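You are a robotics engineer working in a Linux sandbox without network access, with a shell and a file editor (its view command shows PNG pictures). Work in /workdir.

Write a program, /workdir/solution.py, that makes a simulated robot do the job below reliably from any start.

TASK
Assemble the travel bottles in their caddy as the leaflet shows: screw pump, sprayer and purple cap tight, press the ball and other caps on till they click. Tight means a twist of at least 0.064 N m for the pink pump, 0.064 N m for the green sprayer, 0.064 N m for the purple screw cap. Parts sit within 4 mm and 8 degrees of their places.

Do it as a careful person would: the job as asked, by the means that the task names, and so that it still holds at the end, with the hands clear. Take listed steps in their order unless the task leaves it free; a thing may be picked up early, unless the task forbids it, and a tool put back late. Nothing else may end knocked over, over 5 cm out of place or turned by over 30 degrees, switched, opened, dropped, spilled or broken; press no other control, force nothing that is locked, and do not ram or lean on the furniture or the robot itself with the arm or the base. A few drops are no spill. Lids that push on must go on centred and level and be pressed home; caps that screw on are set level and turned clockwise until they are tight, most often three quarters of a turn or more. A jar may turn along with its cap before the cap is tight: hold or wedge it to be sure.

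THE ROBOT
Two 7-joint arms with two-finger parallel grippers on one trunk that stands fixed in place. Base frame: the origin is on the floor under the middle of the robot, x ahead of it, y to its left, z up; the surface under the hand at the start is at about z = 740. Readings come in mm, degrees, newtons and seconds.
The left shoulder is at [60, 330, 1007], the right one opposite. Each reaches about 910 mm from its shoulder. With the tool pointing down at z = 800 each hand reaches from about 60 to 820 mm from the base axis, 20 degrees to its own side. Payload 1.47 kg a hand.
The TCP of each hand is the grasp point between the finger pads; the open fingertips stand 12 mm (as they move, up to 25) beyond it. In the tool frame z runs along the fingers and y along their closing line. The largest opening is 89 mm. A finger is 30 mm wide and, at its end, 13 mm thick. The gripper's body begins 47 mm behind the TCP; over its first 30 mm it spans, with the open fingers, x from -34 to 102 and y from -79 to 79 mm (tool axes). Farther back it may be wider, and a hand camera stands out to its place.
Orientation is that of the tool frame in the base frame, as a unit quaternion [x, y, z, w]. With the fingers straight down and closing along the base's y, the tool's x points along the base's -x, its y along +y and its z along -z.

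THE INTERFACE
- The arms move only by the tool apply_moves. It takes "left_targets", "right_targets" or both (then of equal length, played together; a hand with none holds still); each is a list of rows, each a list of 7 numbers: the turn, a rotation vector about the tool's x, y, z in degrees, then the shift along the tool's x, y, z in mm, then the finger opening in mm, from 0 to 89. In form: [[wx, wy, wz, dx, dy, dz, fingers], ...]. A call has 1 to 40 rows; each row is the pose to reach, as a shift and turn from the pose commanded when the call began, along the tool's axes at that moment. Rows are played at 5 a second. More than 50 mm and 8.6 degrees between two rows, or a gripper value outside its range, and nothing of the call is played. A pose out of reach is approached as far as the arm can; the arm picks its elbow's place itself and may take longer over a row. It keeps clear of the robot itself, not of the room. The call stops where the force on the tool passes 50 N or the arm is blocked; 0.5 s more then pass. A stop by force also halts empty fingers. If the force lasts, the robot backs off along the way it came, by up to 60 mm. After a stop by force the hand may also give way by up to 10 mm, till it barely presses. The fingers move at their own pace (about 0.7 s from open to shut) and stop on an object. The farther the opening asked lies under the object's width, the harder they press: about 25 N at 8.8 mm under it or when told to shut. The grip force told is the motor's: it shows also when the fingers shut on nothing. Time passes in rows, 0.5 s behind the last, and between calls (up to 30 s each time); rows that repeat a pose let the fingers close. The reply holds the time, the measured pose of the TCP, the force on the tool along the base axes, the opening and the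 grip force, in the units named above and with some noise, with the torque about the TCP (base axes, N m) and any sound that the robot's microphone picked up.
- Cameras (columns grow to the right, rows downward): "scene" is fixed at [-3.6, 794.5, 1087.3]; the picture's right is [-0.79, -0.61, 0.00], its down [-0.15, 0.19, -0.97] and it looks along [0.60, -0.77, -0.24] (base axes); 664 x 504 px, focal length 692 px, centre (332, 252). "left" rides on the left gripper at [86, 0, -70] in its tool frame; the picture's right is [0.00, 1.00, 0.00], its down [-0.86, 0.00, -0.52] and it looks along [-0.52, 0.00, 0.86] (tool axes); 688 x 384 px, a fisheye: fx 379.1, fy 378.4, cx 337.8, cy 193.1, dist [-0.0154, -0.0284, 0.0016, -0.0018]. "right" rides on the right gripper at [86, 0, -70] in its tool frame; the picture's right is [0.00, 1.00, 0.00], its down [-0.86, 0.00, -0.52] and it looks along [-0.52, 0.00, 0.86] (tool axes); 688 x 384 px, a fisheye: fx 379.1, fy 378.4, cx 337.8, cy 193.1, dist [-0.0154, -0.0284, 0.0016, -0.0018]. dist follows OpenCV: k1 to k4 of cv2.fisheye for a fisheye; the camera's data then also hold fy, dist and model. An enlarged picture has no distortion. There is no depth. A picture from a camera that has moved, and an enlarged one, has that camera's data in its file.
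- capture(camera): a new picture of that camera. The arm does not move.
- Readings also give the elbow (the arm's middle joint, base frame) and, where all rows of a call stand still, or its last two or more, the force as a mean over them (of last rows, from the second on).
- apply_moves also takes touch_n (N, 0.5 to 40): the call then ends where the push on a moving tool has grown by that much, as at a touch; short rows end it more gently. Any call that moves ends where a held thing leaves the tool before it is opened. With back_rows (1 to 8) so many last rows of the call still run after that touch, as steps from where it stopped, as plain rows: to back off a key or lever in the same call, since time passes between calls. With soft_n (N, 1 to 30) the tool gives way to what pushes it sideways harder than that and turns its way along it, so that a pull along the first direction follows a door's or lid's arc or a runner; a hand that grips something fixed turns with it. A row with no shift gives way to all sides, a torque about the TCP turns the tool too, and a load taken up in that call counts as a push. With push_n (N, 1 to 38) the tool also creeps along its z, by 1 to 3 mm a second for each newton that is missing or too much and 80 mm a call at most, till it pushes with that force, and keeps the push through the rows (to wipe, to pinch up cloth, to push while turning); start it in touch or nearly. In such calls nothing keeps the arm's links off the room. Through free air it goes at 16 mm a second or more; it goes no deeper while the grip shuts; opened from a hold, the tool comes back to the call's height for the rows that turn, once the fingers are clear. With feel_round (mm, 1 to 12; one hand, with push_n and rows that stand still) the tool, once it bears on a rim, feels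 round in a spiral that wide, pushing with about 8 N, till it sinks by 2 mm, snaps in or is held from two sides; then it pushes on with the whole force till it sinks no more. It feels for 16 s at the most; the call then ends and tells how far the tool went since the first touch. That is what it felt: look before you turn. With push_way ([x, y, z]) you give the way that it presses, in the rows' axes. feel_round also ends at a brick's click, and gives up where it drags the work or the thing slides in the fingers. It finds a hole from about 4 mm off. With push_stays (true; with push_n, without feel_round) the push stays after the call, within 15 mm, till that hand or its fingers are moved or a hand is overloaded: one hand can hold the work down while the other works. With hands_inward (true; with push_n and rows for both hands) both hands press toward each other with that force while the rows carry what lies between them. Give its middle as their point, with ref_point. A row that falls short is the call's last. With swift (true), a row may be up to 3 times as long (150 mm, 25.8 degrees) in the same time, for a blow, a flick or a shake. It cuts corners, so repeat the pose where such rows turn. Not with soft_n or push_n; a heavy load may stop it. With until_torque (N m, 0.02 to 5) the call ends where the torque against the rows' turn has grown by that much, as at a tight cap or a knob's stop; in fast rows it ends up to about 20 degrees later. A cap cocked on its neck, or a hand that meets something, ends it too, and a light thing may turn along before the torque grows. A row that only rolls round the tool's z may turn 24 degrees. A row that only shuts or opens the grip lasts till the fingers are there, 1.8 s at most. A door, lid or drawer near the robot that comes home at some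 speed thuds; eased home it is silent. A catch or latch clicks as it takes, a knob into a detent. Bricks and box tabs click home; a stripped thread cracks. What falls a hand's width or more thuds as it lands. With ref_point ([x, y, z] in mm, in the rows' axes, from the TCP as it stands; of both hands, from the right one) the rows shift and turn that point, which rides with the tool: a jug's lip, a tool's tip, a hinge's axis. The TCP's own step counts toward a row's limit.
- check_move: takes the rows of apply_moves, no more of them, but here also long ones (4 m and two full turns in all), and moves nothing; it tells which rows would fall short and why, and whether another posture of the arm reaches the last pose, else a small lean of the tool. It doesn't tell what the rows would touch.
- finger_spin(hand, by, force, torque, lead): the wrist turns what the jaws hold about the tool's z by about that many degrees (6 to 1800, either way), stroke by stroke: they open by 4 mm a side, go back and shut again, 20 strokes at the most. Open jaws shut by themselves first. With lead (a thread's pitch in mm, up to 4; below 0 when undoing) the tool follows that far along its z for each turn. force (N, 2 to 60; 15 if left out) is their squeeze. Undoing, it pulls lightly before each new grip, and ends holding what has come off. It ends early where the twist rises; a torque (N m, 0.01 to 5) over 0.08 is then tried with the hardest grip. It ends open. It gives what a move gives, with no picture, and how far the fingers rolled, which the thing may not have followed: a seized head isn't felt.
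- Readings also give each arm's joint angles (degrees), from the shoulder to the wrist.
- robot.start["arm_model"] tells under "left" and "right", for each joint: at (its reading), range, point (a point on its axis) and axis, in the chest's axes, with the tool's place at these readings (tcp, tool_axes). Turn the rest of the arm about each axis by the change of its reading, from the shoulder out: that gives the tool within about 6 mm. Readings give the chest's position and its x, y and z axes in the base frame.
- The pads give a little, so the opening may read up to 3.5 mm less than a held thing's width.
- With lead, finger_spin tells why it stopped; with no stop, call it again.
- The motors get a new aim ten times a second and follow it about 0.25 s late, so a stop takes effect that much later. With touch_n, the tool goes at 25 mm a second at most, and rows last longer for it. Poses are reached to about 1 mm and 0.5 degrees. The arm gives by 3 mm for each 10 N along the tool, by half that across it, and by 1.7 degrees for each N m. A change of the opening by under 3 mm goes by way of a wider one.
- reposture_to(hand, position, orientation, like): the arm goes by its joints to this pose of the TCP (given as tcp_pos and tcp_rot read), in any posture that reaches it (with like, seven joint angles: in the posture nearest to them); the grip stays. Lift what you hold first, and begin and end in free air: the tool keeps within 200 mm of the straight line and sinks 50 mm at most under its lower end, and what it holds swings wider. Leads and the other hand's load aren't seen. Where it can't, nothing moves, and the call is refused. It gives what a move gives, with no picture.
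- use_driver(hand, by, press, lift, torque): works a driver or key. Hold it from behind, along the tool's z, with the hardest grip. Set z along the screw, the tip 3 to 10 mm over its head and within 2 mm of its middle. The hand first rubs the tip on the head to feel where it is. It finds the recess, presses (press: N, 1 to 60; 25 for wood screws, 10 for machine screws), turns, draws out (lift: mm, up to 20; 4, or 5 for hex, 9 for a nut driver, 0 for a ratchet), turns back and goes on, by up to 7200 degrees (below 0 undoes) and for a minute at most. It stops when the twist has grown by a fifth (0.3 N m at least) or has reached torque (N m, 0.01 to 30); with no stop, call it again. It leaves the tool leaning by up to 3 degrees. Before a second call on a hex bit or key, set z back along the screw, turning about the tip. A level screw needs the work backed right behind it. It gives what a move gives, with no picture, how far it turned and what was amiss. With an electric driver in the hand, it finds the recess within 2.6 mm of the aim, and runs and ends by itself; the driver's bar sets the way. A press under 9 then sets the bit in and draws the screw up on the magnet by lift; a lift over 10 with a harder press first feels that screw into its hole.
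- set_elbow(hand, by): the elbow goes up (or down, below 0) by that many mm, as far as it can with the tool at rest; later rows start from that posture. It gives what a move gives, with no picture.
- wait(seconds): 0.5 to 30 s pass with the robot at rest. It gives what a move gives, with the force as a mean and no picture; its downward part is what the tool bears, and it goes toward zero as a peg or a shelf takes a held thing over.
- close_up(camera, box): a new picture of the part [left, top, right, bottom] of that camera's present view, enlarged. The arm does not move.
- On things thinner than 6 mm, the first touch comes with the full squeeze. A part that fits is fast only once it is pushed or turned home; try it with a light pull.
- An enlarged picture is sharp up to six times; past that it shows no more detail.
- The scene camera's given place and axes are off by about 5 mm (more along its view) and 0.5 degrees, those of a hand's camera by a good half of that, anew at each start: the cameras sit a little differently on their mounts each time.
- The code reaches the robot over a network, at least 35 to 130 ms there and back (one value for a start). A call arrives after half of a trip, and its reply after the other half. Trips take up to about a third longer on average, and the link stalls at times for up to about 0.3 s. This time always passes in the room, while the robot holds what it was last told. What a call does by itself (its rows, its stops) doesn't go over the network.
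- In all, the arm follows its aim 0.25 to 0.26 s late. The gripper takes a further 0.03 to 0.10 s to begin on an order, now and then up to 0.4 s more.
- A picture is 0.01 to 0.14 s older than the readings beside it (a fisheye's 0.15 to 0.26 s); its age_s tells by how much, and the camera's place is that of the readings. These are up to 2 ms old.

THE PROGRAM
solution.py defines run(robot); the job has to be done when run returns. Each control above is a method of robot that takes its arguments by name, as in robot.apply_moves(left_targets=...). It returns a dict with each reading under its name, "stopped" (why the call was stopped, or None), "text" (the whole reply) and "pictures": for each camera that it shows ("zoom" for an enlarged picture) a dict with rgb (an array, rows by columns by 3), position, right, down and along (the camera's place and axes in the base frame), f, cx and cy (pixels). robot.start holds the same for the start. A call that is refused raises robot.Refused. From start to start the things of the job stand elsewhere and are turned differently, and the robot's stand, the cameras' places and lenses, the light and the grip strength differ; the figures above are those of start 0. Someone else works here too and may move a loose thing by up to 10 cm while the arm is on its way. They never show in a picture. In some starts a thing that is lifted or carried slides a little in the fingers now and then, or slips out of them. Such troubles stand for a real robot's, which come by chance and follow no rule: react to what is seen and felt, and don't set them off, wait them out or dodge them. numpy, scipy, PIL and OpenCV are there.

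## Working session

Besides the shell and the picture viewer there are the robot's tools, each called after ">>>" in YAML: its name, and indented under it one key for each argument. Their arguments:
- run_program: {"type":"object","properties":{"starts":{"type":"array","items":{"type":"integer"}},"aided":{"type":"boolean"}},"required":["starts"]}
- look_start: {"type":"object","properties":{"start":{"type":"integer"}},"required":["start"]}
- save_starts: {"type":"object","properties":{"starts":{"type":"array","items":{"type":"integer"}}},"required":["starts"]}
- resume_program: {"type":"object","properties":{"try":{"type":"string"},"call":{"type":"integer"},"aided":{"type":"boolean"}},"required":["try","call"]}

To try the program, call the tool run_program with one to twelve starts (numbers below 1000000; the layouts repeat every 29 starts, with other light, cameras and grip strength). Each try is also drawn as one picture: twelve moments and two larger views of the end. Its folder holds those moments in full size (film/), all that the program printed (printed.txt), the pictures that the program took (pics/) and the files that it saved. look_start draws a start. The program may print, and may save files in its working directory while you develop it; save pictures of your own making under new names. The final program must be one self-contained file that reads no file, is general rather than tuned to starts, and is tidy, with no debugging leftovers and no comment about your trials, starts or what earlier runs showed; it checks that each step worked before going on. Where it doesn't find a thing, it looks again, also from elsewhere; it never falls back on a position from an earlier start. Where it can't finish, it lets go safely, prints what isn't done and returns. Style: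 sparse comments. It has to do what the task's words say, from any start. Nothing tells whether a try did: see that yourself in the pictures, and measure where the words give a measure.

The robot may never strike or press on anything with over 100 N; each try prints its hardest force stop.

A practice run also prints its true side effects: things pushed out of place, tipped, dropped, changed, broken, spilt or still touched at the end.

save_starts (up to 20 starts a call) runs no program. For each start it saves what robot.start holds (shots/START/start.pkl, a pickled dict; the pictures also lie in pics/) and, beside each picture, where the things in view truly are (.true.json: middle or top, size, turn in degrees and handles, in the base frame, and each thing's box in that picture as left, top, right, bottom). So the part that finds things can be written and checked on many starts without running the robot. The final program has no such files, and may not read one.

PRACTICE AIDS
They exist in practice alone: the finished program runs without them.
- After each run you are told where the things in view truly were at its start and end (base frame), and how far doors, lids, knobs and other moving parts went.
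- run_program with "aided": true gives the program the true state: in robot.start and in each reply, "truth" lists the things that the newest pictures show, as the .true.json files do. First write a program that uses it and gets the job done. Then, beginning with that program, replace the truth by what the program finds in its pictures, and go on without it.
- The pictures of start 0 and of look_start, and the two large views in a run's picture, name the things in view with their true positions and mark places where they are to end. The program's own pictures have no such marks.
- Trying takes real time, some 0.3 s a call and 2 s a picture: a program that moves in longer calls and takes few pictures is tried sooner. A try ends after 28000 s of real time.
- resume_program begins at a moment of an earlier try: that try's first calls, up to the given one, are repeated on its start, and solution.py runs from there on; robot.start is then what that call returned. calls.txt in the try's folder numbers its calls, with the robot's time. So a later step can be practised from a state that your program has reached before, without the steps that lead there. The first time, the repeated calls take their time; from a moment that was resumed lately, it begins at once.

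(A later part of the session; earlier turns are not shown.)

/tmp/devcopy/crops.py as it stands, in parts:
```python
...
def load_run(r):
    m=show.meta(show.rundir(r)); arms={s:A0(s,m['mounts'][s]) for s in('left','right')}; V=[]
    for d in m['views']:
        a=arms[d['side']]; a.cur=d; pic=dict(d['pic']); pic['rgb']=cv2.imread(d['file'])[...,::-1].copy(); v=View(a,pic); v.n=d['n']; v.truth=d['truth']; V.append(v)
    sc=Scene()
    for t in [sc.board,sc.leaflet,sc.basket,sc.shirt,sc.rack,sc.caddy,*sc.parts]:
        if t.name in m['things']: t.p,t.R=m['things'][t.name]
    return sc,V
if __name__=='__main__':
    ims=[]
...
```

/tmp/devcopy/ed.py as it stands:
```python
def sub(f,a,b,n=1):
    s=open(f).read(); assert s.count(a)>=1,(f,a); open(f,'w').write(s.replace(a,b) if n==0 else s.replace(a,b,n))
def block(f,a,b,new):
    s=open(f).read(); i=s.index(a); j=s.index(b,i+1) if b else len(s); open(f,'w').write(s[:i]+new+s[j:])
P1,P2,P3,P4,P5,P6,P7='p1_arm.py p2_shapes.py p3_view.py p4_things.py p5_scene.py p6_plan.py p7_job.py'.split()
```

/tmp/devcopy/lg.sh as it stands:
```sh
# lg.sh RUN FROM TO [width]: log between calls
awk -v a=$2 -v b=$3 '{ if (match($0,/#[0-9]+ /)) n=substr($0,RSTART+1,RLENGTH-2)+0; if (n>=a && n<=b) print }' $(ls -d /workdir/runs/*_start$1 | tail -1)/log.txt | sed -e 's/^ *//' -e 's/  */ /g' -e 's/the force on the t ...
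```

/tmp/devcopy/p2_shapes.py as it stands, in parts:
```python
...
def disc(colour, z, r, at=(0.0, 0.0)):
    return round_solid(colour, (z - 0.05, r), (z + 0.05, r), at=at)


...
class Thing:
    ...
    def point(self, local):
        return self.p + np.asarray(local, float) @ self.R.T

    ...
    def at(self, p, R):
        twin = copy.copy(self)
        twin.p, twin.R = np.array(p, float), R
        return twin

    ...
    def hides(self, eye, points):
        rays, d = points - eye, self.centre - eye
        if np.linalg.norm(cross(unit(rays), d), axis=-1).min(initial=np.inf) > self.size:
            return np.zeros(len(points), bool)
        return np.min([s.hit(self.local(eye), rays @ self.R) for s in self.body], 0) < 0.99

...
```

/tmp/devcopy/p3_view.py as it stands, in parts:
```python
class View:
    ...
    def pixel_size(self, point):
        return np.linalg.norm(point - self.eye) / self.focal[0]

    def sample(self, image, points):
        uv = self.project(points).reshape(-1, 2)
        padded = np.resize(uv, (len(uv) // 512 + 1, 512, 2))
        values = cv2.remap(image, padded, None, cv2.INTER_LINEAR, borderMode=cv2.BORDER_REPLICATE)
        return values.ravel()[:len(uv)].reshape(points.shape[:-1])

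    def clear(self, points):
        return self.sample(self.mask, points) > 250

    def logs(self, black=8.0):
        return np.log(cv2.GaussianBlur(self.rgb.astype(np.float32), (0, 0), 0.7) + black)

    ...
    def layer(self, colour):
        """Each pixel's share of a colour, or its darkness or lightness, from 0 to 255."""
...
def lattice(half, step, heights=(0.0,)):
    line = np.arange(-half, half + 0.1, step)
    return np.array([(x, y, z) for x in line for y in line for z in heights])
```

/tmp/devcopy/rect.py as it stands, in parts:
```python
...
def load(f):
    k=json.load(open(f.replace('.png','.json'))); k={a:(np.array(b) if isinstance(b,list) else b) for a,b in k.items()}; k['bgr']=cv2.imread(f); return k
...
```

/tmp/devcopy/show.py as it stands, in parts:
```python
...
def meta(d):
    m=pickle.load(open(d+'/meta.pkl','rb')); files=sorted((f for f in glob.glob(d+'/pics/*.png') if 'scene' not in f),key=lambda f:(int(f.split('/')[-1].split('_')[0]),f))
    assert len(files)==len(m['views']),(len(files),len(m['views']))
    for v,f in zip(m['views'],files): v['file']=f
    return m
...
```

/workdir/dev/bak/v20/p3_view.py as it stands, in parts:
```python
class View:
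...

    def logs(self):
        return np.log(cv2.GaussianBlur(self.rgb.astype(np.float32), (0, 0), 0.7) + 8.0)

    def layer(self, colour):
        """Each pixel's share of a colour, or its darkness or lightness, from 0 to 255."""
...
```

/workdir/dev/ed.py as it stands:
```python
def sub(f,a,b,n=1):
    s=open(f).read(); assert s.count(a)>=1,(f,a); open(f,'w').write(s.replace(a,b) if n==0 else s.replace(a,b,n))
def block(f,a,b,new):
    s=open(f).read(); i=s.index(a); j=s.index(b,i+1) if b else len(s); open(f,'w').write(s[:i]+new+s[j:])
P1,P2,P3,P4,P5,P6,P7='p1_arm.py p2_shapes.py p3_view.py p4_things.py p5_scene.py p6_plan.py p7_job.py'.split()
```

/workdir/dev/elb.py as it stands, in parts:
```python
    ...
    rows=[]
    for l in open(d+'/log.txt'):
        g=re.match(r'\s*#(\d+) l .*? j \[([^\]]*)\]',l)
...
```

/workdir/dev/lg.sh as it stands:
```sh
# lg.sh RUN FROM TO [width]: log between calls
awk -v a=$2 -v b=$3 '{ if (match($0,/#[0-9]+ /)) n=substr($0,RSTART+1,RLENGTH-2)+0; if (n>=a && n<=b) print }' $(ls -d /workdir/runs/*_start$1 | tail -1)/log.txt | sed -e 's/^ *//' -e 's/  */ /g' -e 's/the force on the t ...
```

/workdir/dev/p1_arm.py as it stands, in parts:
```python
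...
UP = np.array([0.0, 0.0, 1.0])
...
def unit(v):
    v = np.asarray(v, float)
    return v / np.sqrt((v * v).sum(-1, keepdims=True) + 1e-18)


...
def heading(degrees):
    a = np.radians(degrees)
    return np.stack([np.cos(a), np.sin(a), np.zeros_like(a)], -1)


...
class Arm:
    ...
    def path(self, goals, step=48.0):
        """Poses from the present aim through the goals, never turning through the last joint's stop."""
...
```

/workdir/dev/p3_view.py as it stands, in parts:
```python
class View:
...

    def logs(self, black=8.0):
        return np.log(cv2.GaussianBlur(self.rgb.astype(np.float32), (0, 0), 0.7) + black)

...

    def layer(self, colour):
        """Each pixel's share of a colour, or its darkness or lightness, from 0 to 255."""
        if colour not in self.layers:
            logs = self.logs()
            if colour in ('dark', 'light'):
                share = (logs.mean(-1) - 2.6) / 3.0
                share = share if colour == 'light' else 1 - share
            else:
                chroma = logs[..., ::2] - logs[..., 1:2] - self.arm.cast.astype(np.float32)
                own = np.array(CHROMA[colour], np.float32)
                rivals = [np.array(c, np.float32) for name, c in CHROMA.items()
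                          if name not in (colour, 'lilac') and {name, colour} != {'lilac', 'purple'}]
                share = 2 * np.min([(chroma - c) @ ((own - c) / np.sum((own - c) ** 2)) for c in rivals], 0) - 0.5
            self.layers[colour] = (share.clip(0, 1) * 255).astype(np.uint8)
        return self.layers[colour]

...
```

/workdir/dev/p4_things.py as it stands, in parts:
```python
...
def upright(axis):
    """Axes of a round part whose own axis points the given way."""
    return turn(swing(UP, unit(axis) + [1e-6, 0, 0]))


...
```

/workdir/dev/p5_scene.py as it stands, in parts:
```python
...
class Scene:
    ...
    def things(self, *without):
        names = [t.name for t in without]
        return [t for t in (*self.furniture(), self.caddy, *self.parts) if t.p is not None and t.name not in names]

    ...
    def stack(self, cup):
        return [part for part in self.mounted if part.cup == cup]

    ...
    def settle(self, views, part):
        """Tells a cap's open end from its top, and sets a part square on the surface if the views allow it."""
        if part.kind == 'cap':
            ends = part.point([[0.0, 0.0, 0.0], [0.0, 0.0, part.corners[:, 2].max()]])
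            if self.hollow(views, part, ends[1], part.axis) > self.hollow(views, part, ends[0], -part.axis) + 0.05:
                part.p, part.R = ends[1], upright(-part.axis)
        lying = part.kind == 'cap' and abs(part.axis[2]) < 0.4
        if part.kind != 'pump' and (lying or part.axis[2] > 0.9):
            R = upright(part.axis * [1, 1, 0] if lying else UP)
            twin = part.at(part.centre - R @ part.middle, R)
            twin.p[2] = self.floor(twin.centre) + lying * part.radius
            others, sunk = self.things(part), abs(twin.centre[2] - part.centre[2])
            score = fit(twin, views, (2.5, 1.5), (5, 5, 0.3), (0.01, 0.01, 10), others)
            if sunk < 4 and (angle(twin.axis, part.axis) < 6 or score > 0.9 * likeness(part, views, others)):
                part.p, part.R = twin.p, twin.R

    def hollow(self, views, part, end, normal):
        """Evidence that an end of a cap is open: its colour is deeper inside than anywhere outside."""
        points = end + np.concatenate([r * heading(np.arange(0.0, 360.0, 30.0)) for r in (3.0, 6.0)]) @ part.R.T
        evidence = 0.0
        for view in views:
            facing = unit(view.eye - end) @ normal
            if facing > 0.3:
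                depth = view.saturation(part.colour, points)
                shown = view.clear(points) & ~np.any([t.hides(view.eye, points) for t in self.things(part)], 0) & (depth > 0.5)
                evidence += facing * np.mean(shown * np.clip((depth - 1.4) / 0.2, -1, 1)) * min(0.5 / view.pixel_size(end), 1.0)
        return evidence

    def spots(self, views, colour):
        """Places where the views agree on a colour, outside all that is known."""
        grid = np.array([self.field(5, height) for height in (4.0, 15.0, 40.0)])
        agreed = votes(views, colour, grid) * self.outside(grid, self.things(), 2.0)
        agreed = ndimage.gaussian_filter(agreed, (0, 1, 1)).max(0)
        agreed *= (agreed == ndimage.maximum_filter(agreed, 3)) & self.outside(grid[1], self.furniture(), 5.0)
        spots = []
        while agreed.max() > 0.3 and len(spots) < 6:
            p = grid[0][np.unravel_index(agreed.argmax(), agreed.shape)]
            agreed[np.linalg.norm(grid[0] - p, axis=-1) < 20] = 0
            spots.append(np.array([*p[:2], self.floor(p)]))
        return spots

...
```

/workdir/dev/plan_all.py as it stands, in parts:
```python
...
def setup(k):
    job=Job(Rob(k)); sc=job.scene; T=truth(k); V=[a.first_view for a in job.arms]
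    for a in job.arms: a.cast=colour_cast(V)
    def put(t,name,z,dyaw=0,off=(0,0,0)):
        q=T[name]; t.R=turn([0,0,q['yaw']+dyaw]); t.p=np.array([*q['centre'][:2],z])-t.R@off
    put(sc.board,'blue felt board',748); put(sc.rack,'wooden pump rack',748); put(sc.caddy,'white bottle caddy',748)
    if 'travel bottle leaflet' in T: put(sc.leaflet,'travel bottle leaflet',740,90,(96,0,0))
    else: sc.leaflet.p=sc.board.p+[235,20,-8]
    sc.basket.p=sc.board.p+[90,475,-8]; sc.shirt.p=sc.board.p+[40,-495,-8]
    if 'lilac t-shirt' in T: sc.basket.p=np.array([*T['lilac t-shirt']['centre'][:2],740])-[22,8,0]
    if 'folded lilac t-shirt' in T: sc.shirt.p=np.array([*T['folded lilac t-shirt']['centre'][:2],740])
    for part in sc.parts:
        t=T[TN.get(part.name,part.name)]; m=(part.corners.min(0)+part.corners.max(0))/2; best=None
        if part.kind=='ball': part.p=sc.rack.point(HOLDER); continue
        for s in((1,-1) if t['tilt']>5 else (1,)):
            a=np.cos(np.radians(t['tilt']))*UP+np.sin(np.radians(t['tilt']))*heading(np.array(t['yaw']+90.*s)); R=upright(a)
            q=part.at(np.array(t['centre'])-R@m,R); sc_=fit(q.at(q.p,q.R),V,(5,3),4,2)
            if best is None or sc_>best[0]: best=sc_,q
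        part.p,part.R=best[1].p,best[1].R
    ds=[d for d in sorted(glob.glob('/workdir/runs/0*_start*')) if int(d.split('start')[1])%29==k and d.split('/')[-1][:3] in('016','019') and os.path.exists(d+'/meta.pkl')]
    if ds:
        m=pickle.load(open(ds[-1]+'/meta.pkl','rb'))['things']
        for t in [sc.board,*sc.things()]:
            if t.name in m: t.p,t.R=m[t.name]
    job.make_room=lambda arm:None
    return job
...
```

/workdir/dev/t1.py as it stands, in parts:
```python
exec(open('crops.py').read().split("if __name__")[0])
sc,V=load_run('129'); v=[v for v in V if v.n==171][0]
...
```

```bash
cd /workdir/dev; mkdir -p bak/v25; cp p*.py bak/v25/; bash lg.sh 199 520 597 170 | grep -v "^> route\|^= exam\|way_out" | cut -c1-170
```

```text
#520 r 3 t679 [568.1 48.5 902.5] F [-0.3 0.2 0.1] Tz 0.01 w 25.4 g 0.0 j [ 20 38 23 78 -15 68 8] 
> check_mounted (v522) roller ball
> check_caddy (v522) purple (roller ball)
fit caddy [522] like 0.50 moved [-0.1 -0.2 -0. ] p[628.3 44.3 747.3] tilt 0.0 az 175 ERR[ 0.3 -0.7 -0.7] truetilt 0
fit purple bottle [522] like 0.42 moved [ 0.9 0.7 -0. ] p[569. 49.5 751.3] tilt 0.0 az -0 ERR[-0. -0.5 -0.7] truetilt 0
fit roller ball [522] like 0.60 moved [ 0. -0. 1.6] p[569. 49.5 821.9] tilt 0.1 az -0 ERR[-0. -0.5 0.4] truetilt 0
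= check_mounted 70.60 cpu 0.6
= put_on None cpu 2.7
= fetch None cpu 5.8
> fetch (purple screw cap)
> plan purple screw cap
> study purple screw cap None
> examine right purple screw cap 
#524 r 11 t685 [752.1 -92.7 878.3] F [-0.1 0.5 0. ] Tz 0.05 w 25.4 g 0.1 j [ 7 53 16 57 -2 61 18] 
#527 ELBOW right [321.0, -281.4, 1142.4] [ 7 53 16 57 -2 61 18] []
#529 r 10 t691 [681.4 -96.6 841.9] F [-0.9 0.2 0. ] Tz -0.01 w 25.4 g 0.1 j [ 30 35 -19 114 -43 -18 -45] 
> check_loose (v526,v531) purple screw cap
fit purple screw cap [526, 531] like 0.51 moved [-0.7 -0.9 2. ] p[744.8 -59.8 753.9] tilt 89.9 az -5 ERR[-0.7 -0. 2. ] truetilt 90
fit purple screw cap [526, 531] like 0.53 moved [0.1 0.1 1.3] p[745. -59.7 753.1] tilt 90.0 az -5 ERR[-0.6 0. 1.1] truetilt 90
> plan purple screw cap
> relay purple screw cap True
> best_shelf purple screw cap purple screw cap True
= best_shelf (purple screw cap,(right,right)) cpu 29.6
> take purple screw cap (1.22,1171,(right,right))
#536 r 10 t726 [747.8 -59.7 824.3] F [0.5 0.4 0.4] Tz -0.01 w 34.9 g 0.1 j [ 36 52 -18 71 6 40 27] 
> check_loose (v538) purple screw cap
fit purple screw cap [538] like 0.41 moved [-0.4 -0.3 -0. ] p[744.6 -59.8 753.1] tilt 90.0 az -5 ERR[-1. -0.2 1.1] truetilt 90
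#539 r 1 t728 [749.9 -59.1 799.6] F [ 0.6 -0.1 0.4] Tz -0.03 w 34.9 g 0.1 j [ 35 55 -18 70 6 39 28] 
> close_on right purple screw cap [748.3 -60.2 771.5] yaw-5/lean20
#540 r 1 {'touch_n': 4.0} t730 [747.1 -60.4 769.8] F [-0.3 0.2 -0.5] Tz -0.02 w 34.9 g 0.1 j [ 35 57 -17 72 7 35 28] 
#541 r 2 t731 [747.5 -60.5 772.3] F [ 1.1 -0.3 0.2] Tz 0.01 w 34.9 g 0.0 j [ 35 57 -17 72 7 35 28] 
#542 r 2 t732 [747.4 -60.5 772.1] F [ 0.4 -0.1 -1.1] Tz 0.01 w 34.9 g 0.2 j [ 35 57 -17 72 7 35 28] 
#543 r 2 t733 [747.5 -60.5 772.1] F [-0.8 -0.2 0.4] Tz 0.01 w 34.9 g 0.1 j [ 35 57 -17 72 7 35 28] 
#544 r 2 t734 [748.8 -60.2 771.7] F [-1. -0.5 0.4] Tz -0.03 w 34.9 g 0.0 j [ 35 58 -17 71 7 35 28] 
#545 r 1 t734 [748.6 -59.7 771.8] F [-0.5 -0.2 0.7] Tz 0.0 w 24.4 g 27.9 j [ 35 58 -17 71 7 36 28] 
#546 r 1 t735 [749.1 -60.9 778. ] F [ 0.1 0.3 -0.1] Tz -0.02 w 24.4 g 27.3 j [ 35 57 -17 71 7 36 27] 
#547 r 3 {'touch_n': 2.5} t738 [748.5 -61.1 831.8] F [-0.2 0. -0.1] Tz 0.02 w 24.4 g 28.1 j [ 35 52 -18 71 6 41 27] 
= take right cpu 0.3
> put_down right purple screw cap
> check_load right
fit purple screw cap [549] like 0.32 moved [ 0.1 -0.1 -0.1] p[744.6 -60.8 813.1] tilt 90.0 az -5 ERR[ 0.1 -0.1 1.1] truetilt 89
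fit purple screw cap [549] like 0.33 moved [ 0.4 -0.1 -1. ] p[744.6 -60.8 813.1] tilt 90.1 az -5 ERR[ 0. -0.1 1.1] truetilt 89
> bring right purple screw cap 40.00
#550 ELBOW right [281.3, -192.7, 1148.5] [ 35 52 -18 71 6 41 27] []
#552 ELBOW right [281.3, -192.7, 1148.5] [ 35 52 -18 71 6 41 27] []
#554 r 13 t744 [ 504. -161.8 822.4] F [ 0.8 -0.4 0.1] Tz 0.01 w 24.4 g 28.0 j [ 24 7 -2 141 32 15 -53] 
= bring ([ 506.7 -163.8 782.2],yaw45/lean20) cpu 0.0
#555 r 1 {'touch_n': 3.0} t746 [ 508. -164.1 785.1] F [-0.3 0.2 0.4] Tz -0.02 w 24.4 g 28.6 j [ 24 14 -1 139 45 11 -65] 
#556 r 14 {'push_n': 2.5} t750 [ 508.4 -163.8 780. ] F [-0.7 0.2 3. ] Tz 0.0 w 24.4 g 27.7 j [ 23 15 0 139 46 10 -67] 
> release right purple screw cap
#557 r 1 t750 [ 508.1 -164.1 779.5] F [-0.4 -0.9 0.3] Tz 0.02 w 34.7 g 0.0 j [ 23 15 0 139 46 10 -67] 
#558 r 3 t752 [ 508. -164.8 828.8] F [ 0.4 0.1 -0.2] Tz 0.03 w 34.7 g 0.0 j [ 27 7 -7 140 32 17 -54] 
= relay True cpu 30.5
= fetch None cpu 31.9
> fetch (purple screw cap)
> plan purple screw cap
= plan (4.32,666,(right,right)) cpu 1.8
> study purple screw cap right
> examine right purple screw cap 
#560 r 14 t757 [546.4 -94. 872.3] F [ 0.7 -0.6 0.1] Tz 0.0 w 34.7 g 0.0 j [ 36 40 -5 76 -13 90 -9] 
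#564 r 22 t763 [ 482.5 -236.4 852.7] F [ 0.5 0. -0.5] Tz 0.02 w 34.7 g 0.0 j [ 16 0 -18 145 75 43 28] 
> check_loose (v562,v566) purple screw cap
fit purple screw cap [562, 566] like 0.59 moved [-0.1 -0. -0.3] p[ 505.7 -166.5 762.3] tilt 94.3 az 46 ERR[-0.4 -0.5 1.1] truetilt 90
fit purple screw cap [562, 566] like 0.52 moved [-1.1 -1.6 1. ] p[ 526.5 -146.3 760.7] tilt 90.0 az -136 ERR[-1.6 -2.1 0.7] truetilt 90
> plan purple screw cap
= plan (4.39,392,(right,right)) cpu 2.1
> take purple screw cap (4.39,392,(right,right))
#570 r 10 t770 [ 502.2 -168.5 832.3] F [ 0.5 0.3 -0.4] Tz -0.04 w 34.7 g 0.1 j [ 23 5 -9 146 130 34 -153] 
> check_loose (v572) purple screw cap
fit purple screw cap [572] like 0.54 moved [ 1.3 0.4 -0. ] p[ 527.8 -145.8 760.7] tilt 90.0 az -136 ERR[-0.3 -1.7 0.7] truetilt 90
#573 r 1 t772 [ 504.7 -168.9 806.4] F [-0.4 -0.2 0.5] Tz 0.0 w 34.7 g 0.0 j [ 27 11 -14 146 131 38 -155] 
> close_on right purple screw cap [ 504.5 -168.7 777.5] yaw44/lean55
#574 r 1 {'touch_n': 4.0} t774 [ 504.7 -170.3 776.7] F [ 0.3 -0.2 0. ] Tz -0.02 w 34.7 g 0.0 j [ 26 16 -14 145 135 42 -160] 
#575 r 2 t774 [ 505. -168. 776.6] F [ 0.3 -0.4 0.7] Tz -0.02 w 34.7 g 0.1 j [ 26 17 -14 144 135 42 -160] 
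#576 r 2 t776 [ 504.8 -168. 777.7] F [0. 0.9 0.2] Tz -0.01 w 34.7 g 0.1 j [ 26 16 -14 144 135 42 -160] 
#577 r 1 t777 [ 504.8 -168. 777.8] F [ 0.9 -0.7 -0.3] Tz -0.02 w 24.6 g 28.4 j [ 26 16 -14 144 135 42 -160] 
#578 r 1 t777 [ 504.6 -168. 783.3] F [0.4 1.2 0.2] Tz -0.03 w 24.6 g 27.8 j [ 26 15 -14 145 134 41 -159] 
#579 r 3 {'touch_n': 2.5} t780 [ 504.6 -165.5 838.6] F [ 0. -0.1 0.3] Tz 0.0 w 24.6 g 27.5 j [ 27 5 -13 146 128 33 -151] 
= take right cpu 0.3
> put_on right
> examine right purple screw cap 
#581 r 11 t784 [560.2 0. 980.9] F [ 0.4 -0.1 0.1] Tz 0.01 w 24.6 g 27.9 j [ 31 16 7 97 -15 56 -14] 
#585 r 7 t787 [576.1 -41.2 958.9] F [0.5 0.3 0.2] Tz 0.02 w 24.6 g 27.9 j [20 26 5 83 13 74 6] 
> check_caddy (v583,v587) purple
fit caddy [583, 587] like 0.56 moved [-0.1 0.3 0. ] p[628.1 44.5 747.3] tilt 0.0 az 175 ERR[ 0.1 -0.5 -0.7] truetilt 0
fit purple bottle [583, 587] like 0.69 moved [-0.1 -0.7 -0. ] p[568.7 49.1 751.3] tilt 0.0 az -0 ERR[-0.3 -0.9 -0.7] truetilt 0
> check_load right
fit purple screw cap [589] like 0.52 moved [ 0. 0. -0.2] p[574.8 -32.6 923.5] tilt 32.4 az -144 ERR[ 0.1 -0.5 1.6] truetilt 147
fit purple screw cap [589] like 0.55 moved [-0.1 0. -0.2] p[574.8 -32.6 923.5] tilt 32.9 az -144 ERR[-0. -0.5 1.5] truetilt 147
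> bring right purple screw cap 35.00
#592 r 15 t794 [557.4 62.8 888.1] F [ 0.3 -0.5 -0.2] Tz 0.01 w 24.6 g 27.8 j [ 44 44 9 72 -41 79 -62] 
= bring ([558.5 62.8 853.3],yaw127/lean35) cpu 0.1
> insert right [558.5 62.8 853.3] yaw127/lean35
#593 r 1 t795 [559.3 63. 888.2] F [-0.5 0.2 -0.5] Tz -0.01 w 24.6 g 27.9 j [ 44 44 9 71 -41 79 -62] 
#594 r 1 {'touch_n': 3.0} t796 [559. 62.9 875.4] F [-0.7 -0.5 0.2] Tz 0.0 w 24.6 g 27.8 j [ 44 44 9 72 -42 78 -61] ["stopped in row 1 (right hand): the force on the tool 
!! TROUBLE the purple screw cap met something on its way down
> withdraw
#595 l 1 t798 [ 354.8 471.7 1061. ] F [0.2 0.4 0.1] Tz -0.04 w 44.8 g 0.1 j [ -8 -30 -13 129 -6 81 7] 
#596 r 3 t799 [558.8 61.2 943.7] F [ 0.6 -0.5 -0.2] Tz 0.0 w 24.6 g 28.1 j [ 44 41 10 68 -40 85 -66] 
> put_on right
> examine right purple screw cap 
```

```bash
cd /workdir/dev; python3 show.py 4 330 s199 526 531 562 566 $(bash lg.sh 199 597 900 | grep "^> check_loose (v[0-9]*,v[0-9]*) purple" | sed -e 's/.*(v\([0-9]*\),v\([0-9]*\)).*/\1 \2/' | head -4 | tr '\n' ' '); bash lg.sh 199 597 900 170| grep "^fit purple screw cap \[[0-9]*,"
```

```text
fit purple screw cap [659, 663] like 0.68 moved [-0.3 -2.1 2.4] p[513.1 -76.4 749.8] tilt 0.3 az -4 ERR[ 0.1 -0.3 2.3] truetilt 180
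fit purple screw cap [659, 663] like 0.67 moved [-0.3 -0.3 1.4] p[512.8 -76.7 748.7] tilt 0.0 az -5 ERR[-0.2 -0.7 1.2] truetilt 180
fit purple screw cap [758, 762] like 0.65 moved [-0.3 -0.8 1.9] p[577.1 -56. 749.4] tilt 0.0 az -4 ERR[ 0.1 -1. 1.9] truetilt 180
fit purple screw cap [758, 762] like 0.66 moved [-0.3 -0.3 1.1] p[576.9 -56.3 748.4] tilt 0.0 az -1 ERR[-0.1 -1.3 0.9] truetilt 180
fit purple screw cap [854, 858] like 0.67 moved [-0.1 -1.7 2.4] p[ 556.4 -216.8 749.8] tilt 0.3 az -5 ERR[-0.6 -0.8 2.3] truetilt 180
fit purple screw cap [854, 858] like 0.67 moved [-0.4 -0.3 1.3] p[ 556. -217.2 748.5] tilt 0.0 az 4 ERR[-1. -1.2 1. ] truetilt 180
```

View /workdir/dev/v.png

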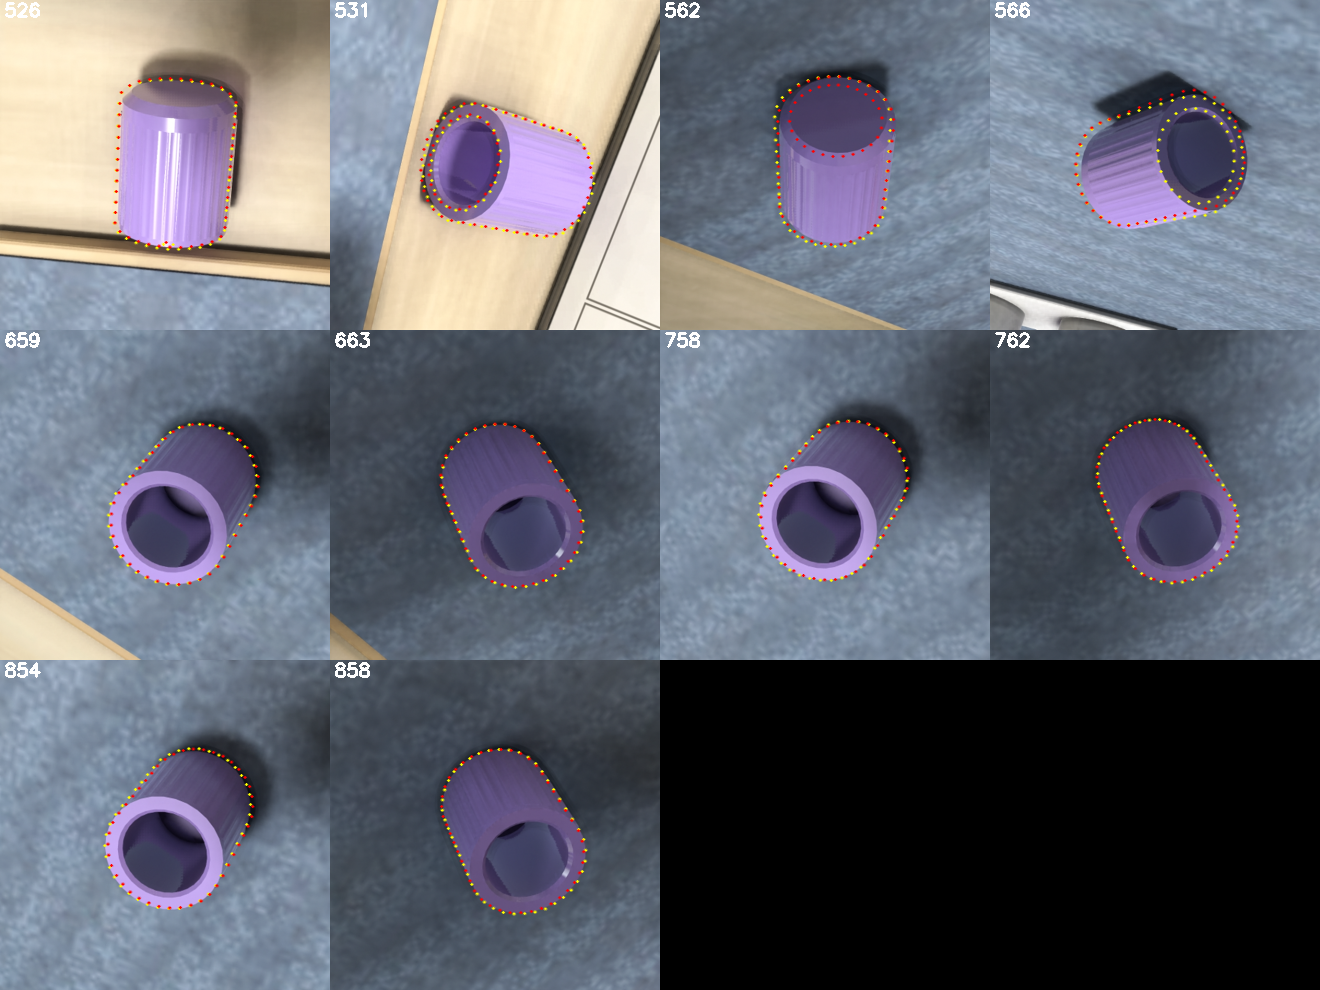

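```bash
cd /workdir/dev; cat > t_ends.py <<'E'
import pickle,re
exec(open('crops.py').read().split("if __name__")[0])
out=[]
for d in sorted(glob.glob('/workdir/runs/02[01235]_start*')):
    log=open(d+'/log.txt').read()
    ms=list(re.finditer(r'> check_loose \(v\d+,v\d+\) ([a-z ]*cap)\n\s*fit [a-z ]*cap \[(\d+), (\d+)\] like (\S+) moved \[[^\]]*\] p\[([^\]]*)\] tilt (\S+) az (\S+)(?: ERR\[[^\]]*\] truetilt (\d+))?',log))
    if not ms or not __import__('os').path.exists(d+'/meta.pkl'): continue
    sc,V=load_run(d.split('/')[-1]); M={v.n:v for v in V}
    for m in ms:
        if float(m[4])<.3: continue
        t,a=np.radians(float(m[6])),float(m[7]); part=next(p for p in sc.parts if p.name==m[1]).at(list(map(float,m[5].split())),upright(np.cos(t)*UP+np.sin(t)*heading(np.array(a))))
        H=part.corners[:,2].max()
        for n in (int(m[2]),int(m[3])):
            v=M[n]
            for e,s in ((0,-1),(H,1)):
                end=part.point([0,0,e]); f=unit(v.eye-end)@part.axis*s
                if f>0.3:
                    g=end+np.stack([*np.mgrid[-16:16:.25,-16:16:.25],np.zeros((128,128))],-1)@part.R.T
                    im=np.stack([v.sample(np.ascontiguousarray(v.rgb[...,k]),g) for k in range(3)],-1)
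                    out.append(dict(run=d[-12:],n=n,f=f,im=im,colour=part.colour,cast=v.arm.cast,tilt=float(m[6]),true=m[8],px=v.pixel_size(end)))
pickle.dump(out,open('ends.pkl','wb'))
sel=[o for o in out if o['tilt']>30 or o['true']=='180']; print(len(out),len(sel))
ims=[]
for k,o in enumerate(sel):
    im=cv2.resize(o['im'][...,::-1],(100,100),interpolation=cv2.INTER_AREA); cv2.putText(im,str(k),(2,11),0,.4,(255,255,255),1); ims.append(im)
cat('v.png',ims,13,1)
E
python3 t_ends.py
```

```text
155 59
```

View /workdir/dev/v.png

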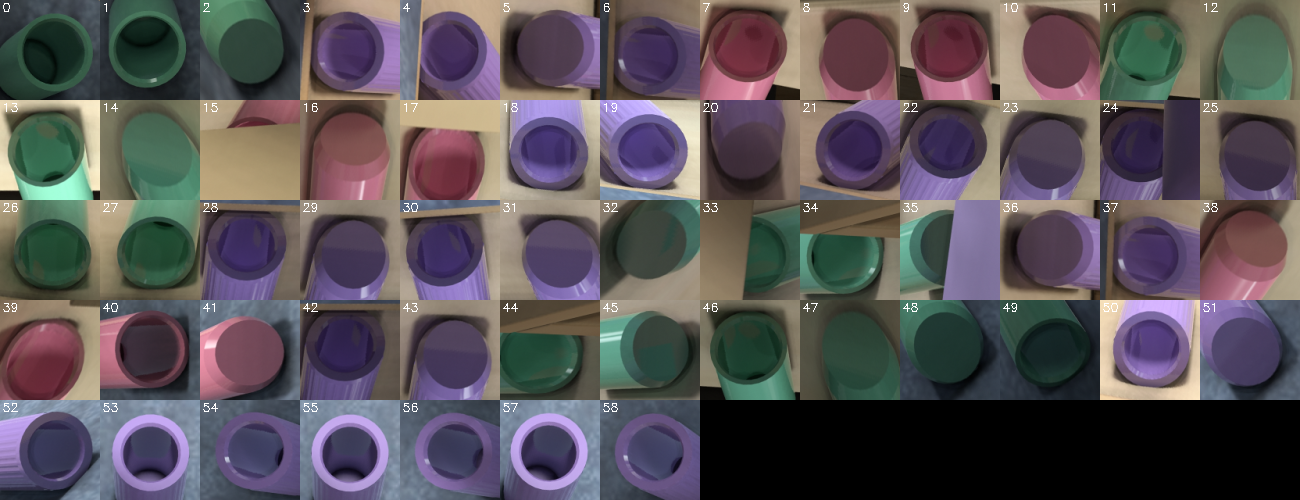

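```bash
cd /workdir/dev; cat > t_ends2.py <<'E'
import pickle,numpy as np,cv2
np.set_printoptions(precision=3,suppress=True,linewidth=220)
out=pickle.load(open('ends.pkl','rb')); sel=[o for o in out if o['tilt']>30 or o['true']=='180']; rest=[o for o in out if not(o['tilt']>30 or o['true']=='180')]
closed=[2,5,8,10,12,14,16,20,23,25,29,31,32,36,38,41,43,45,47,48,51]; skip=[15,33,35]
def feats(o,R,s):
    L=np.log(cv2.GaussianBlur(o['im'].astype(np.float32),(0,0),s)+8); L=L[::2,::2]
    y,x=np.mgrid[-32:32,-32:32]*.5; res=[]; 
    gy,gx=np.gradient(L,.5,axis=(0,1)); G=np.sqrt((gx**2+gy**2).sum(-1))
    for dy in np.arange(-2.5,2.6,.5):
        for dx in np.arange(-2.5,2.6,.5):
            m=np.hypot(x-dx,y-dy)<R; A=np.column_stack([x[m],y[m],np.ones(m.sum())]); v=L[m]
            r=v-A@np.linalg.lstsq(A,v,rcond=None)[0]
            res.append((np.sqrt((r**2).sum(1).mean()),G[m].mean(),np.percentile(G[m],80),np.sqrt(v.var(0).sum())))
    return np.min(res,0)
for R,s in ((10,1.5),(10.5,1.5)):
    F=np.array([feats(o,R,s) for o in sel]); Fr=np.array([feats(o,R,s) for o in rest[::2]])
    op=[k for k in range(len(sel)) if k not in closed+skip]
    for j in range(4):
        print(R,j,'closed',np.sort(F[closed,j])[-6:],np.array(closed)[np.argsort(F[closed,j])[-3:]],'open',np.sort(F[op,j])[:6],np.array(op)[np.argsort(F[op,j])[:3]],'tops',np.sort(Fr[:,j])[-5:])
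E
python3 t_ends2.py
```

```text
10 0 closed [0.06  0.072 0.079 0.092 0.106 0.165] [20 38 45] open [0.144 0.149 0.152 0.154 0.154 0.155] [26 28 42] tops [0.072 0.081 0.087 0.1   0.449]
10 1 closed [0.045 0.051 0.053 0.059 0.063 0.082] [20 38 45] open [0.101 0.111 0.116 0.117 0.117 0.122] [39 17 24] tops [0.053 0.053 0.062 0.065 0.236]
10 2 closed [0.048 0.073 0.081 0.09  0.098 0.123] [32 38 45] open [0.171 0.173 0.176 0.183 0.185 0.191] [39 24  7] tops [0.072 0.073 0.084 0.088 0.385]
10 3 closed [0.125 0.13  0.222 0.226 0.235 0.238] [45 20 38] open [0.155 0.157 0.165 0.168 0.17  0.178] [28 42 22] tops [0.199 0.23  0.235 0.263 0.62 ]
10.5 0 closed [0.08  0.092 0.094 0.105 0.11  0.179] [ 2 38 45] open [0.154 0.158 0.161 0.165 0.165 0.166] [26  7 28] tops [0.077 0.086 0.096 0.119 0.495]
10.5 1 closed [0.062 0.062 0.066 0.069 0.072 0.091] [38  2 45] open [0.109 0.12  0.12  0.128 0.132 0.132] [39 17 24] tops [0.059 0.061 0.068 0.068 0.247]
10.5 2 closed [0.087 0.093 0.099 0.103 0.104 0.139] [32 38 45] open [0.177 0.183 0.191 0.196 0.199 0.201] [24 39 44] tops [0.078 0.08  0.092 0.094 0.4  ]
10.5 3 closed [0.133 0.139 0.236 0.255 0.256 0.258] [45 38 20] open [0.168 0.172 0.176 0.181 0.182 0.185] [28 42 26] tops [0.212 0.244 0.25  0.273 0.631]
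```

```bash
cd /workdir/dev; cat > e.py <<'E'
from ed import *
block(P3,"    def logs(self, black","    def layer(",'''    def logs(self):
        return np.log(cv2.GaussianBlur(self.rgb.astype(np.float32), (0, 0), 0.7) + 8.0)

''')
block(P5,'    def hollow(','    def spots(','''    def hollow(self, views, part, end, normal):
        """Evidence from enlarged views that an end of a cap is open: its top shows as a plain disc."""
        grid = lattice(13, 0.25).reshape(105, 105, 3)
        points, evidence = end + grid @ part.R.T, 0.0
        probes = points[20:-20:8, 20:-20:8].reshape(-1, 3)
        for view in views:
            hidden = np.any([~view.clear(probes), *(t.hides(view.eye, probes) for t in self.things(part))], 0)
            if view.dist is None and unit(view.eye - end) @ normal > 0.3 and hidden.mean() < 0.15:
                patch = np.dstack([view.sample(channel, points) for channel in cv2.split(view.logs())])
                slopes = np.array(np.gradient(cv2.GaussianBlur(patch, (0, 0), 1.4)[::2, ::2], 0.5, axis=(0, 1)))
                slope = np.sqrt((slopes ** 2).sum((0, 3)))
                least = min(np.percentile(slope[np.linalg.norm(grid[::2, ::2] - shift, axis=-1) < 10], 80)
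                            for shift in lattice(2.5, 0.5))
                evidence += np.clip((least - 0.145) / 0.04, -1, 1)
        return evidence

''')
sub(P5,"if self.hollow(views, part, ends[1], part.axis) > self.hollow(views, part, ends[0], -part.axis) + 0.05:","if self.hollow(views, part, ends[1], part.axis) - self.hollow(views, part, ends[0], -part.axis) > 0.5 * part.handled:")
E
python3 e.py; cat > t_ends3.py <<'E'
import pickle,re
exec(open('crops.py').read().split("if __name__")[0])
k=0;tops=[]
for d in sorted(glob.glob('/workdir/runs/02[01235]_start*')):
    log=open(d+'/log.txt').read()
    ms=list(re.finditer(r'> check_loose \(v\d+,v\d+\) ([a-z ]*cap)\n\s*fit [a-z ]*cap \[(\d+), (\d+)\] like (\S+) moved \[[^\]]*\] p\[([^\]]*)\] tilt (\S+) az (\S+)(?: ERR\[[^\]]*\] truetilt (\d+))?',log))
    if not ms or not __import__('os').path.exists(d+'/meta.pkl'): continue
    sc,V=load_run(d.split('/')[-1]); M={v.n:v for v in V}
    for q in sc.parts: q.p=None
    sc.caddy.p=None
    for m in ms:
        if float(m[4])<.3: continue
        t,a=np.radians(float(m[6])),float(m[7]); part=next(p for p in sc.parts if p.name==m[1]).at(list(map(float,m[5].split())),upright(np.cos(t)*UP+np.sin(t)*heading(np.array(a))))
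        H=part.corners[:,2].max()
        for n in (int(m[2]),int(m[3])):
            v=M[n]
            for e,s in ((0,-1),(H,1)):
                end=part.point([0,0,e]); f=unit(v.eye-end)@part.axis*s
                if f>0.3:
                    h=sc.hollow([v],part,end,s*part.axis)
                    if float(m[6])>30 or m[8]=='180': print('%d%s:%.1f'%(k,'c' if k in [2,5,8,10,12,14,16,20,23,25,29,31,32,36,38,41,43,45,47,48,51] else '',h),end=' '); k+=1
                    elif h>-.9: tops.append((d[-12:],n,round(h,1),m[8]))
print(tops)
E
python3 t_ends3.py; bash lg.sh 180 157 162 330 | grep -v "^>"; bash lg.sh 184 338 356 200;  bash lg.sh 199 185 188 200 | grep fit; bash lg.sh 198 655 659 200 | grep fit
```

```text
0:1.0 1:1.0 2c:-1.0 3:1.0 4:1.0 5c:-1.0 6:1.0 7:0.8 8c:-1.0 9:1.0 10c:-1.0 11:1.0 12c:-1.0 13:1.0 14c:-1.0 15:0.0 16c:-1.0 17:1.0 18:1.0 19:1.0 20c:-1.0 21:1.0 22:1.0 23c:-1.0 24:0.8 25c:-1.0 26:1.0 27:1.0 28:1.0 29c:-1.0 30:1.0 31c:-1.0 32c:-1.0 33:0.0 34:0.0 35:0.0 36c:-1.0 37:1.0 38c:-1.0 39:0.7 40:1.0 41c:-1.0 42:1.0 43c:-1.0 44:1.0 45c:-0.6 46:1.0 47c:-1.0 48c:-1.0 49:1.0 50:1.0 51c:-1.0 52:1.0 53:1.0 54:1.0 55:1.0 56:1.0 57:1.0 58:1.0 [('025_start180', 687, np.float32(1.0), '0')]
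#157 ELBOW left [297.1, 195.2, 1128.2] [31 56 -8 61 -3 46 29] []
#159 ELBOW left [297.1, 195.2, 1128.2] [31 56 -8 61 -3 46 29] []
#161 l 13 t231 [494.5 228.6 911.3] F [ 0.5 -0.1 -0.2] Tz -0.01 w 0.1 g 22.4 j [ 28 -11 -14 146 -16 27 26] ['heard: thud', 'stopped in row 12 (left hand): the held thing left the tool; the commanded pose is now the measured one']
!! TROUBLE the left arm was stopped on its way
#162 l 1 t232 [495.3 228.6 912.6] F [ 0.7 0.5 -0.1] Tz 0.02 w 25.0 g 0.0 j [ 28 -11 -14 145 -16 27 26] 
#338 r 14 t463 [ 299.9 -600.7 1059.7] F [-0.4 -0.4 -1.1] Tz -0.03 w 43.7 g 0.0 j [-42 -23 -5 124 -2 79 2] 
> take green sprayer (0.96,620,(left,left))
> route left [ 522.9 -102.2 830. ] yaw-6/lean1
#342 l 19 t468 [ 522.1 -102.6 828.1] F [-0.1 -0.3 0.4] Tz -0.01 w 34.8 g 0.0 j [-100 -58 121 79 50 72 12] 
> check_loose (v344) green sprayer
fit green sprayer [344] like 0.50 moved [-0.7 1.2 -0. ] p[ 523.1 -101.1 760.1] tilt 89.0 az 174 ERR[-0.4 0.3 -0. ] truetilt 90
#345 l 1 t470 [ 522.7 -100.8 803.1] F [0.6 0.5 0. ] Tz 0.01 w 34.8 g 0.0 j [-100 -59 122 80 52 69 11] 
> close_on left green sprayer [ 522.2 -101. 775. ] yaw-6/lean1
#346 l 1 {'touch_n': 4.0} t472 [ 522.1 -102. 775.2] F [ 0.1 -0.1 0.1] Tz 0.01 w 34.8 g 0.1 j [-101 -62 124 80 54 67 10] 
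#347 l 2 t473 [ 522.5 -100.8 775.3] F [0.2 0.1 0.6] Tz -0.01 w 34.8 g 0.1 j [-101 -62 124 80 54 67 10] 
#348 l 1 t474 [ 522.4 -100.9 775.4] F [ 0.2 -0.4 -0.3] Tz -0.01 w 24.3 g 27.4 j [-101 -62 124 80 54 67 10] 
#349 l 1 t475 [ 522.5 -101.1 781.7] F [-0.8 -0.2 -0.7] Tz 0.01 w 24.3 g 27.8 j [-100 -61 124 80 53 68 10] 
> way_out left [ 0. 0. 55.]
= way_out (([ 522.3 -100.7 799.7],yaw-6/lean1),([ 522.3 -100.7 818.1],yaw-6/lean1),([ 522.3 -100.7 836.4],yaw-6/lean1)) cpu 0.1
#350 l 3 {'touch_n': 2.5} t477 [ 522.8 -101. 814.6] F [ 1. 0.1 -2. ] Tz 0.03 w 24.3 g 28.0 j [-100 -59 121 80 52 71 11] ["stopped in row 3 (left hand): the force on the tool changed by as much as was 
#351 l 1 {'touch_n': 3.0} t480 [ 521.6 -100.5 778.2] F [0.2 0.4 0.8] Tz -0.01 w 24.3 g 28.0 j [-100 -62 123 80 54 68 10] ["stopped in row 1 (left hand): the force on the tool changed by as much as was
> release left green sprayer
#352 l 1 t481 [ 521.6 -100.5 778.1] F [ 0.1 -0.1 0.1] Tz -0.04 w 34.3 g 0.0 j [-100 -62 123 80 54 68 10] 
#353 l 3 t482 [ 521.6 -101.1 828.7] F [-0.4 -0.7 0.1] Tz -0.02 w 34.3 g 0.1 j [-99 -58 120 79 51 73 11] 
!! TROUBLE the green sprayer is caught
> withdraw
#354 l 1 t483 [ 521.7 -101. 828.9] F [ 0.4 0. -0.4] Tz 0.02 w 44.2 g 0.0 j [-99 -58 120 79 51 73 11] 
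#355 l 3 t484 [ 521.3 -100.5 897.8] F [ 0.3 0.3 -0.3] Tz -0.03 w 44.2 g 0.0 j [-99 -54 116 75 48 80 13] 
#356 r 1 t486 [ 298.6 -601.8 1059.9] F [ 0.3 -0.5 0.2] Tz -0.02 w 53.4 g 0.0 j [-42 -23 -5 124 -2 79 1] 
> survey -50.00
> route left [ 313.3 570.5 1060. ] yaw43/lean0
fit pink pump [183, 187] like 0.06 moved [ 6.2 6.7 -3.7] p[597.3 107.3 755.1] tilt 77.2 az 98 ERR[ 18. -15. -8.1] truetilt 95
fit pink cap [658] like 0.00 moved [0. 0. 0.] p[ 548.7 -300.7 747.3] tilt 0.0 az 0 ERR[-35.3 -90.7 -0.7] truetilt 0
```

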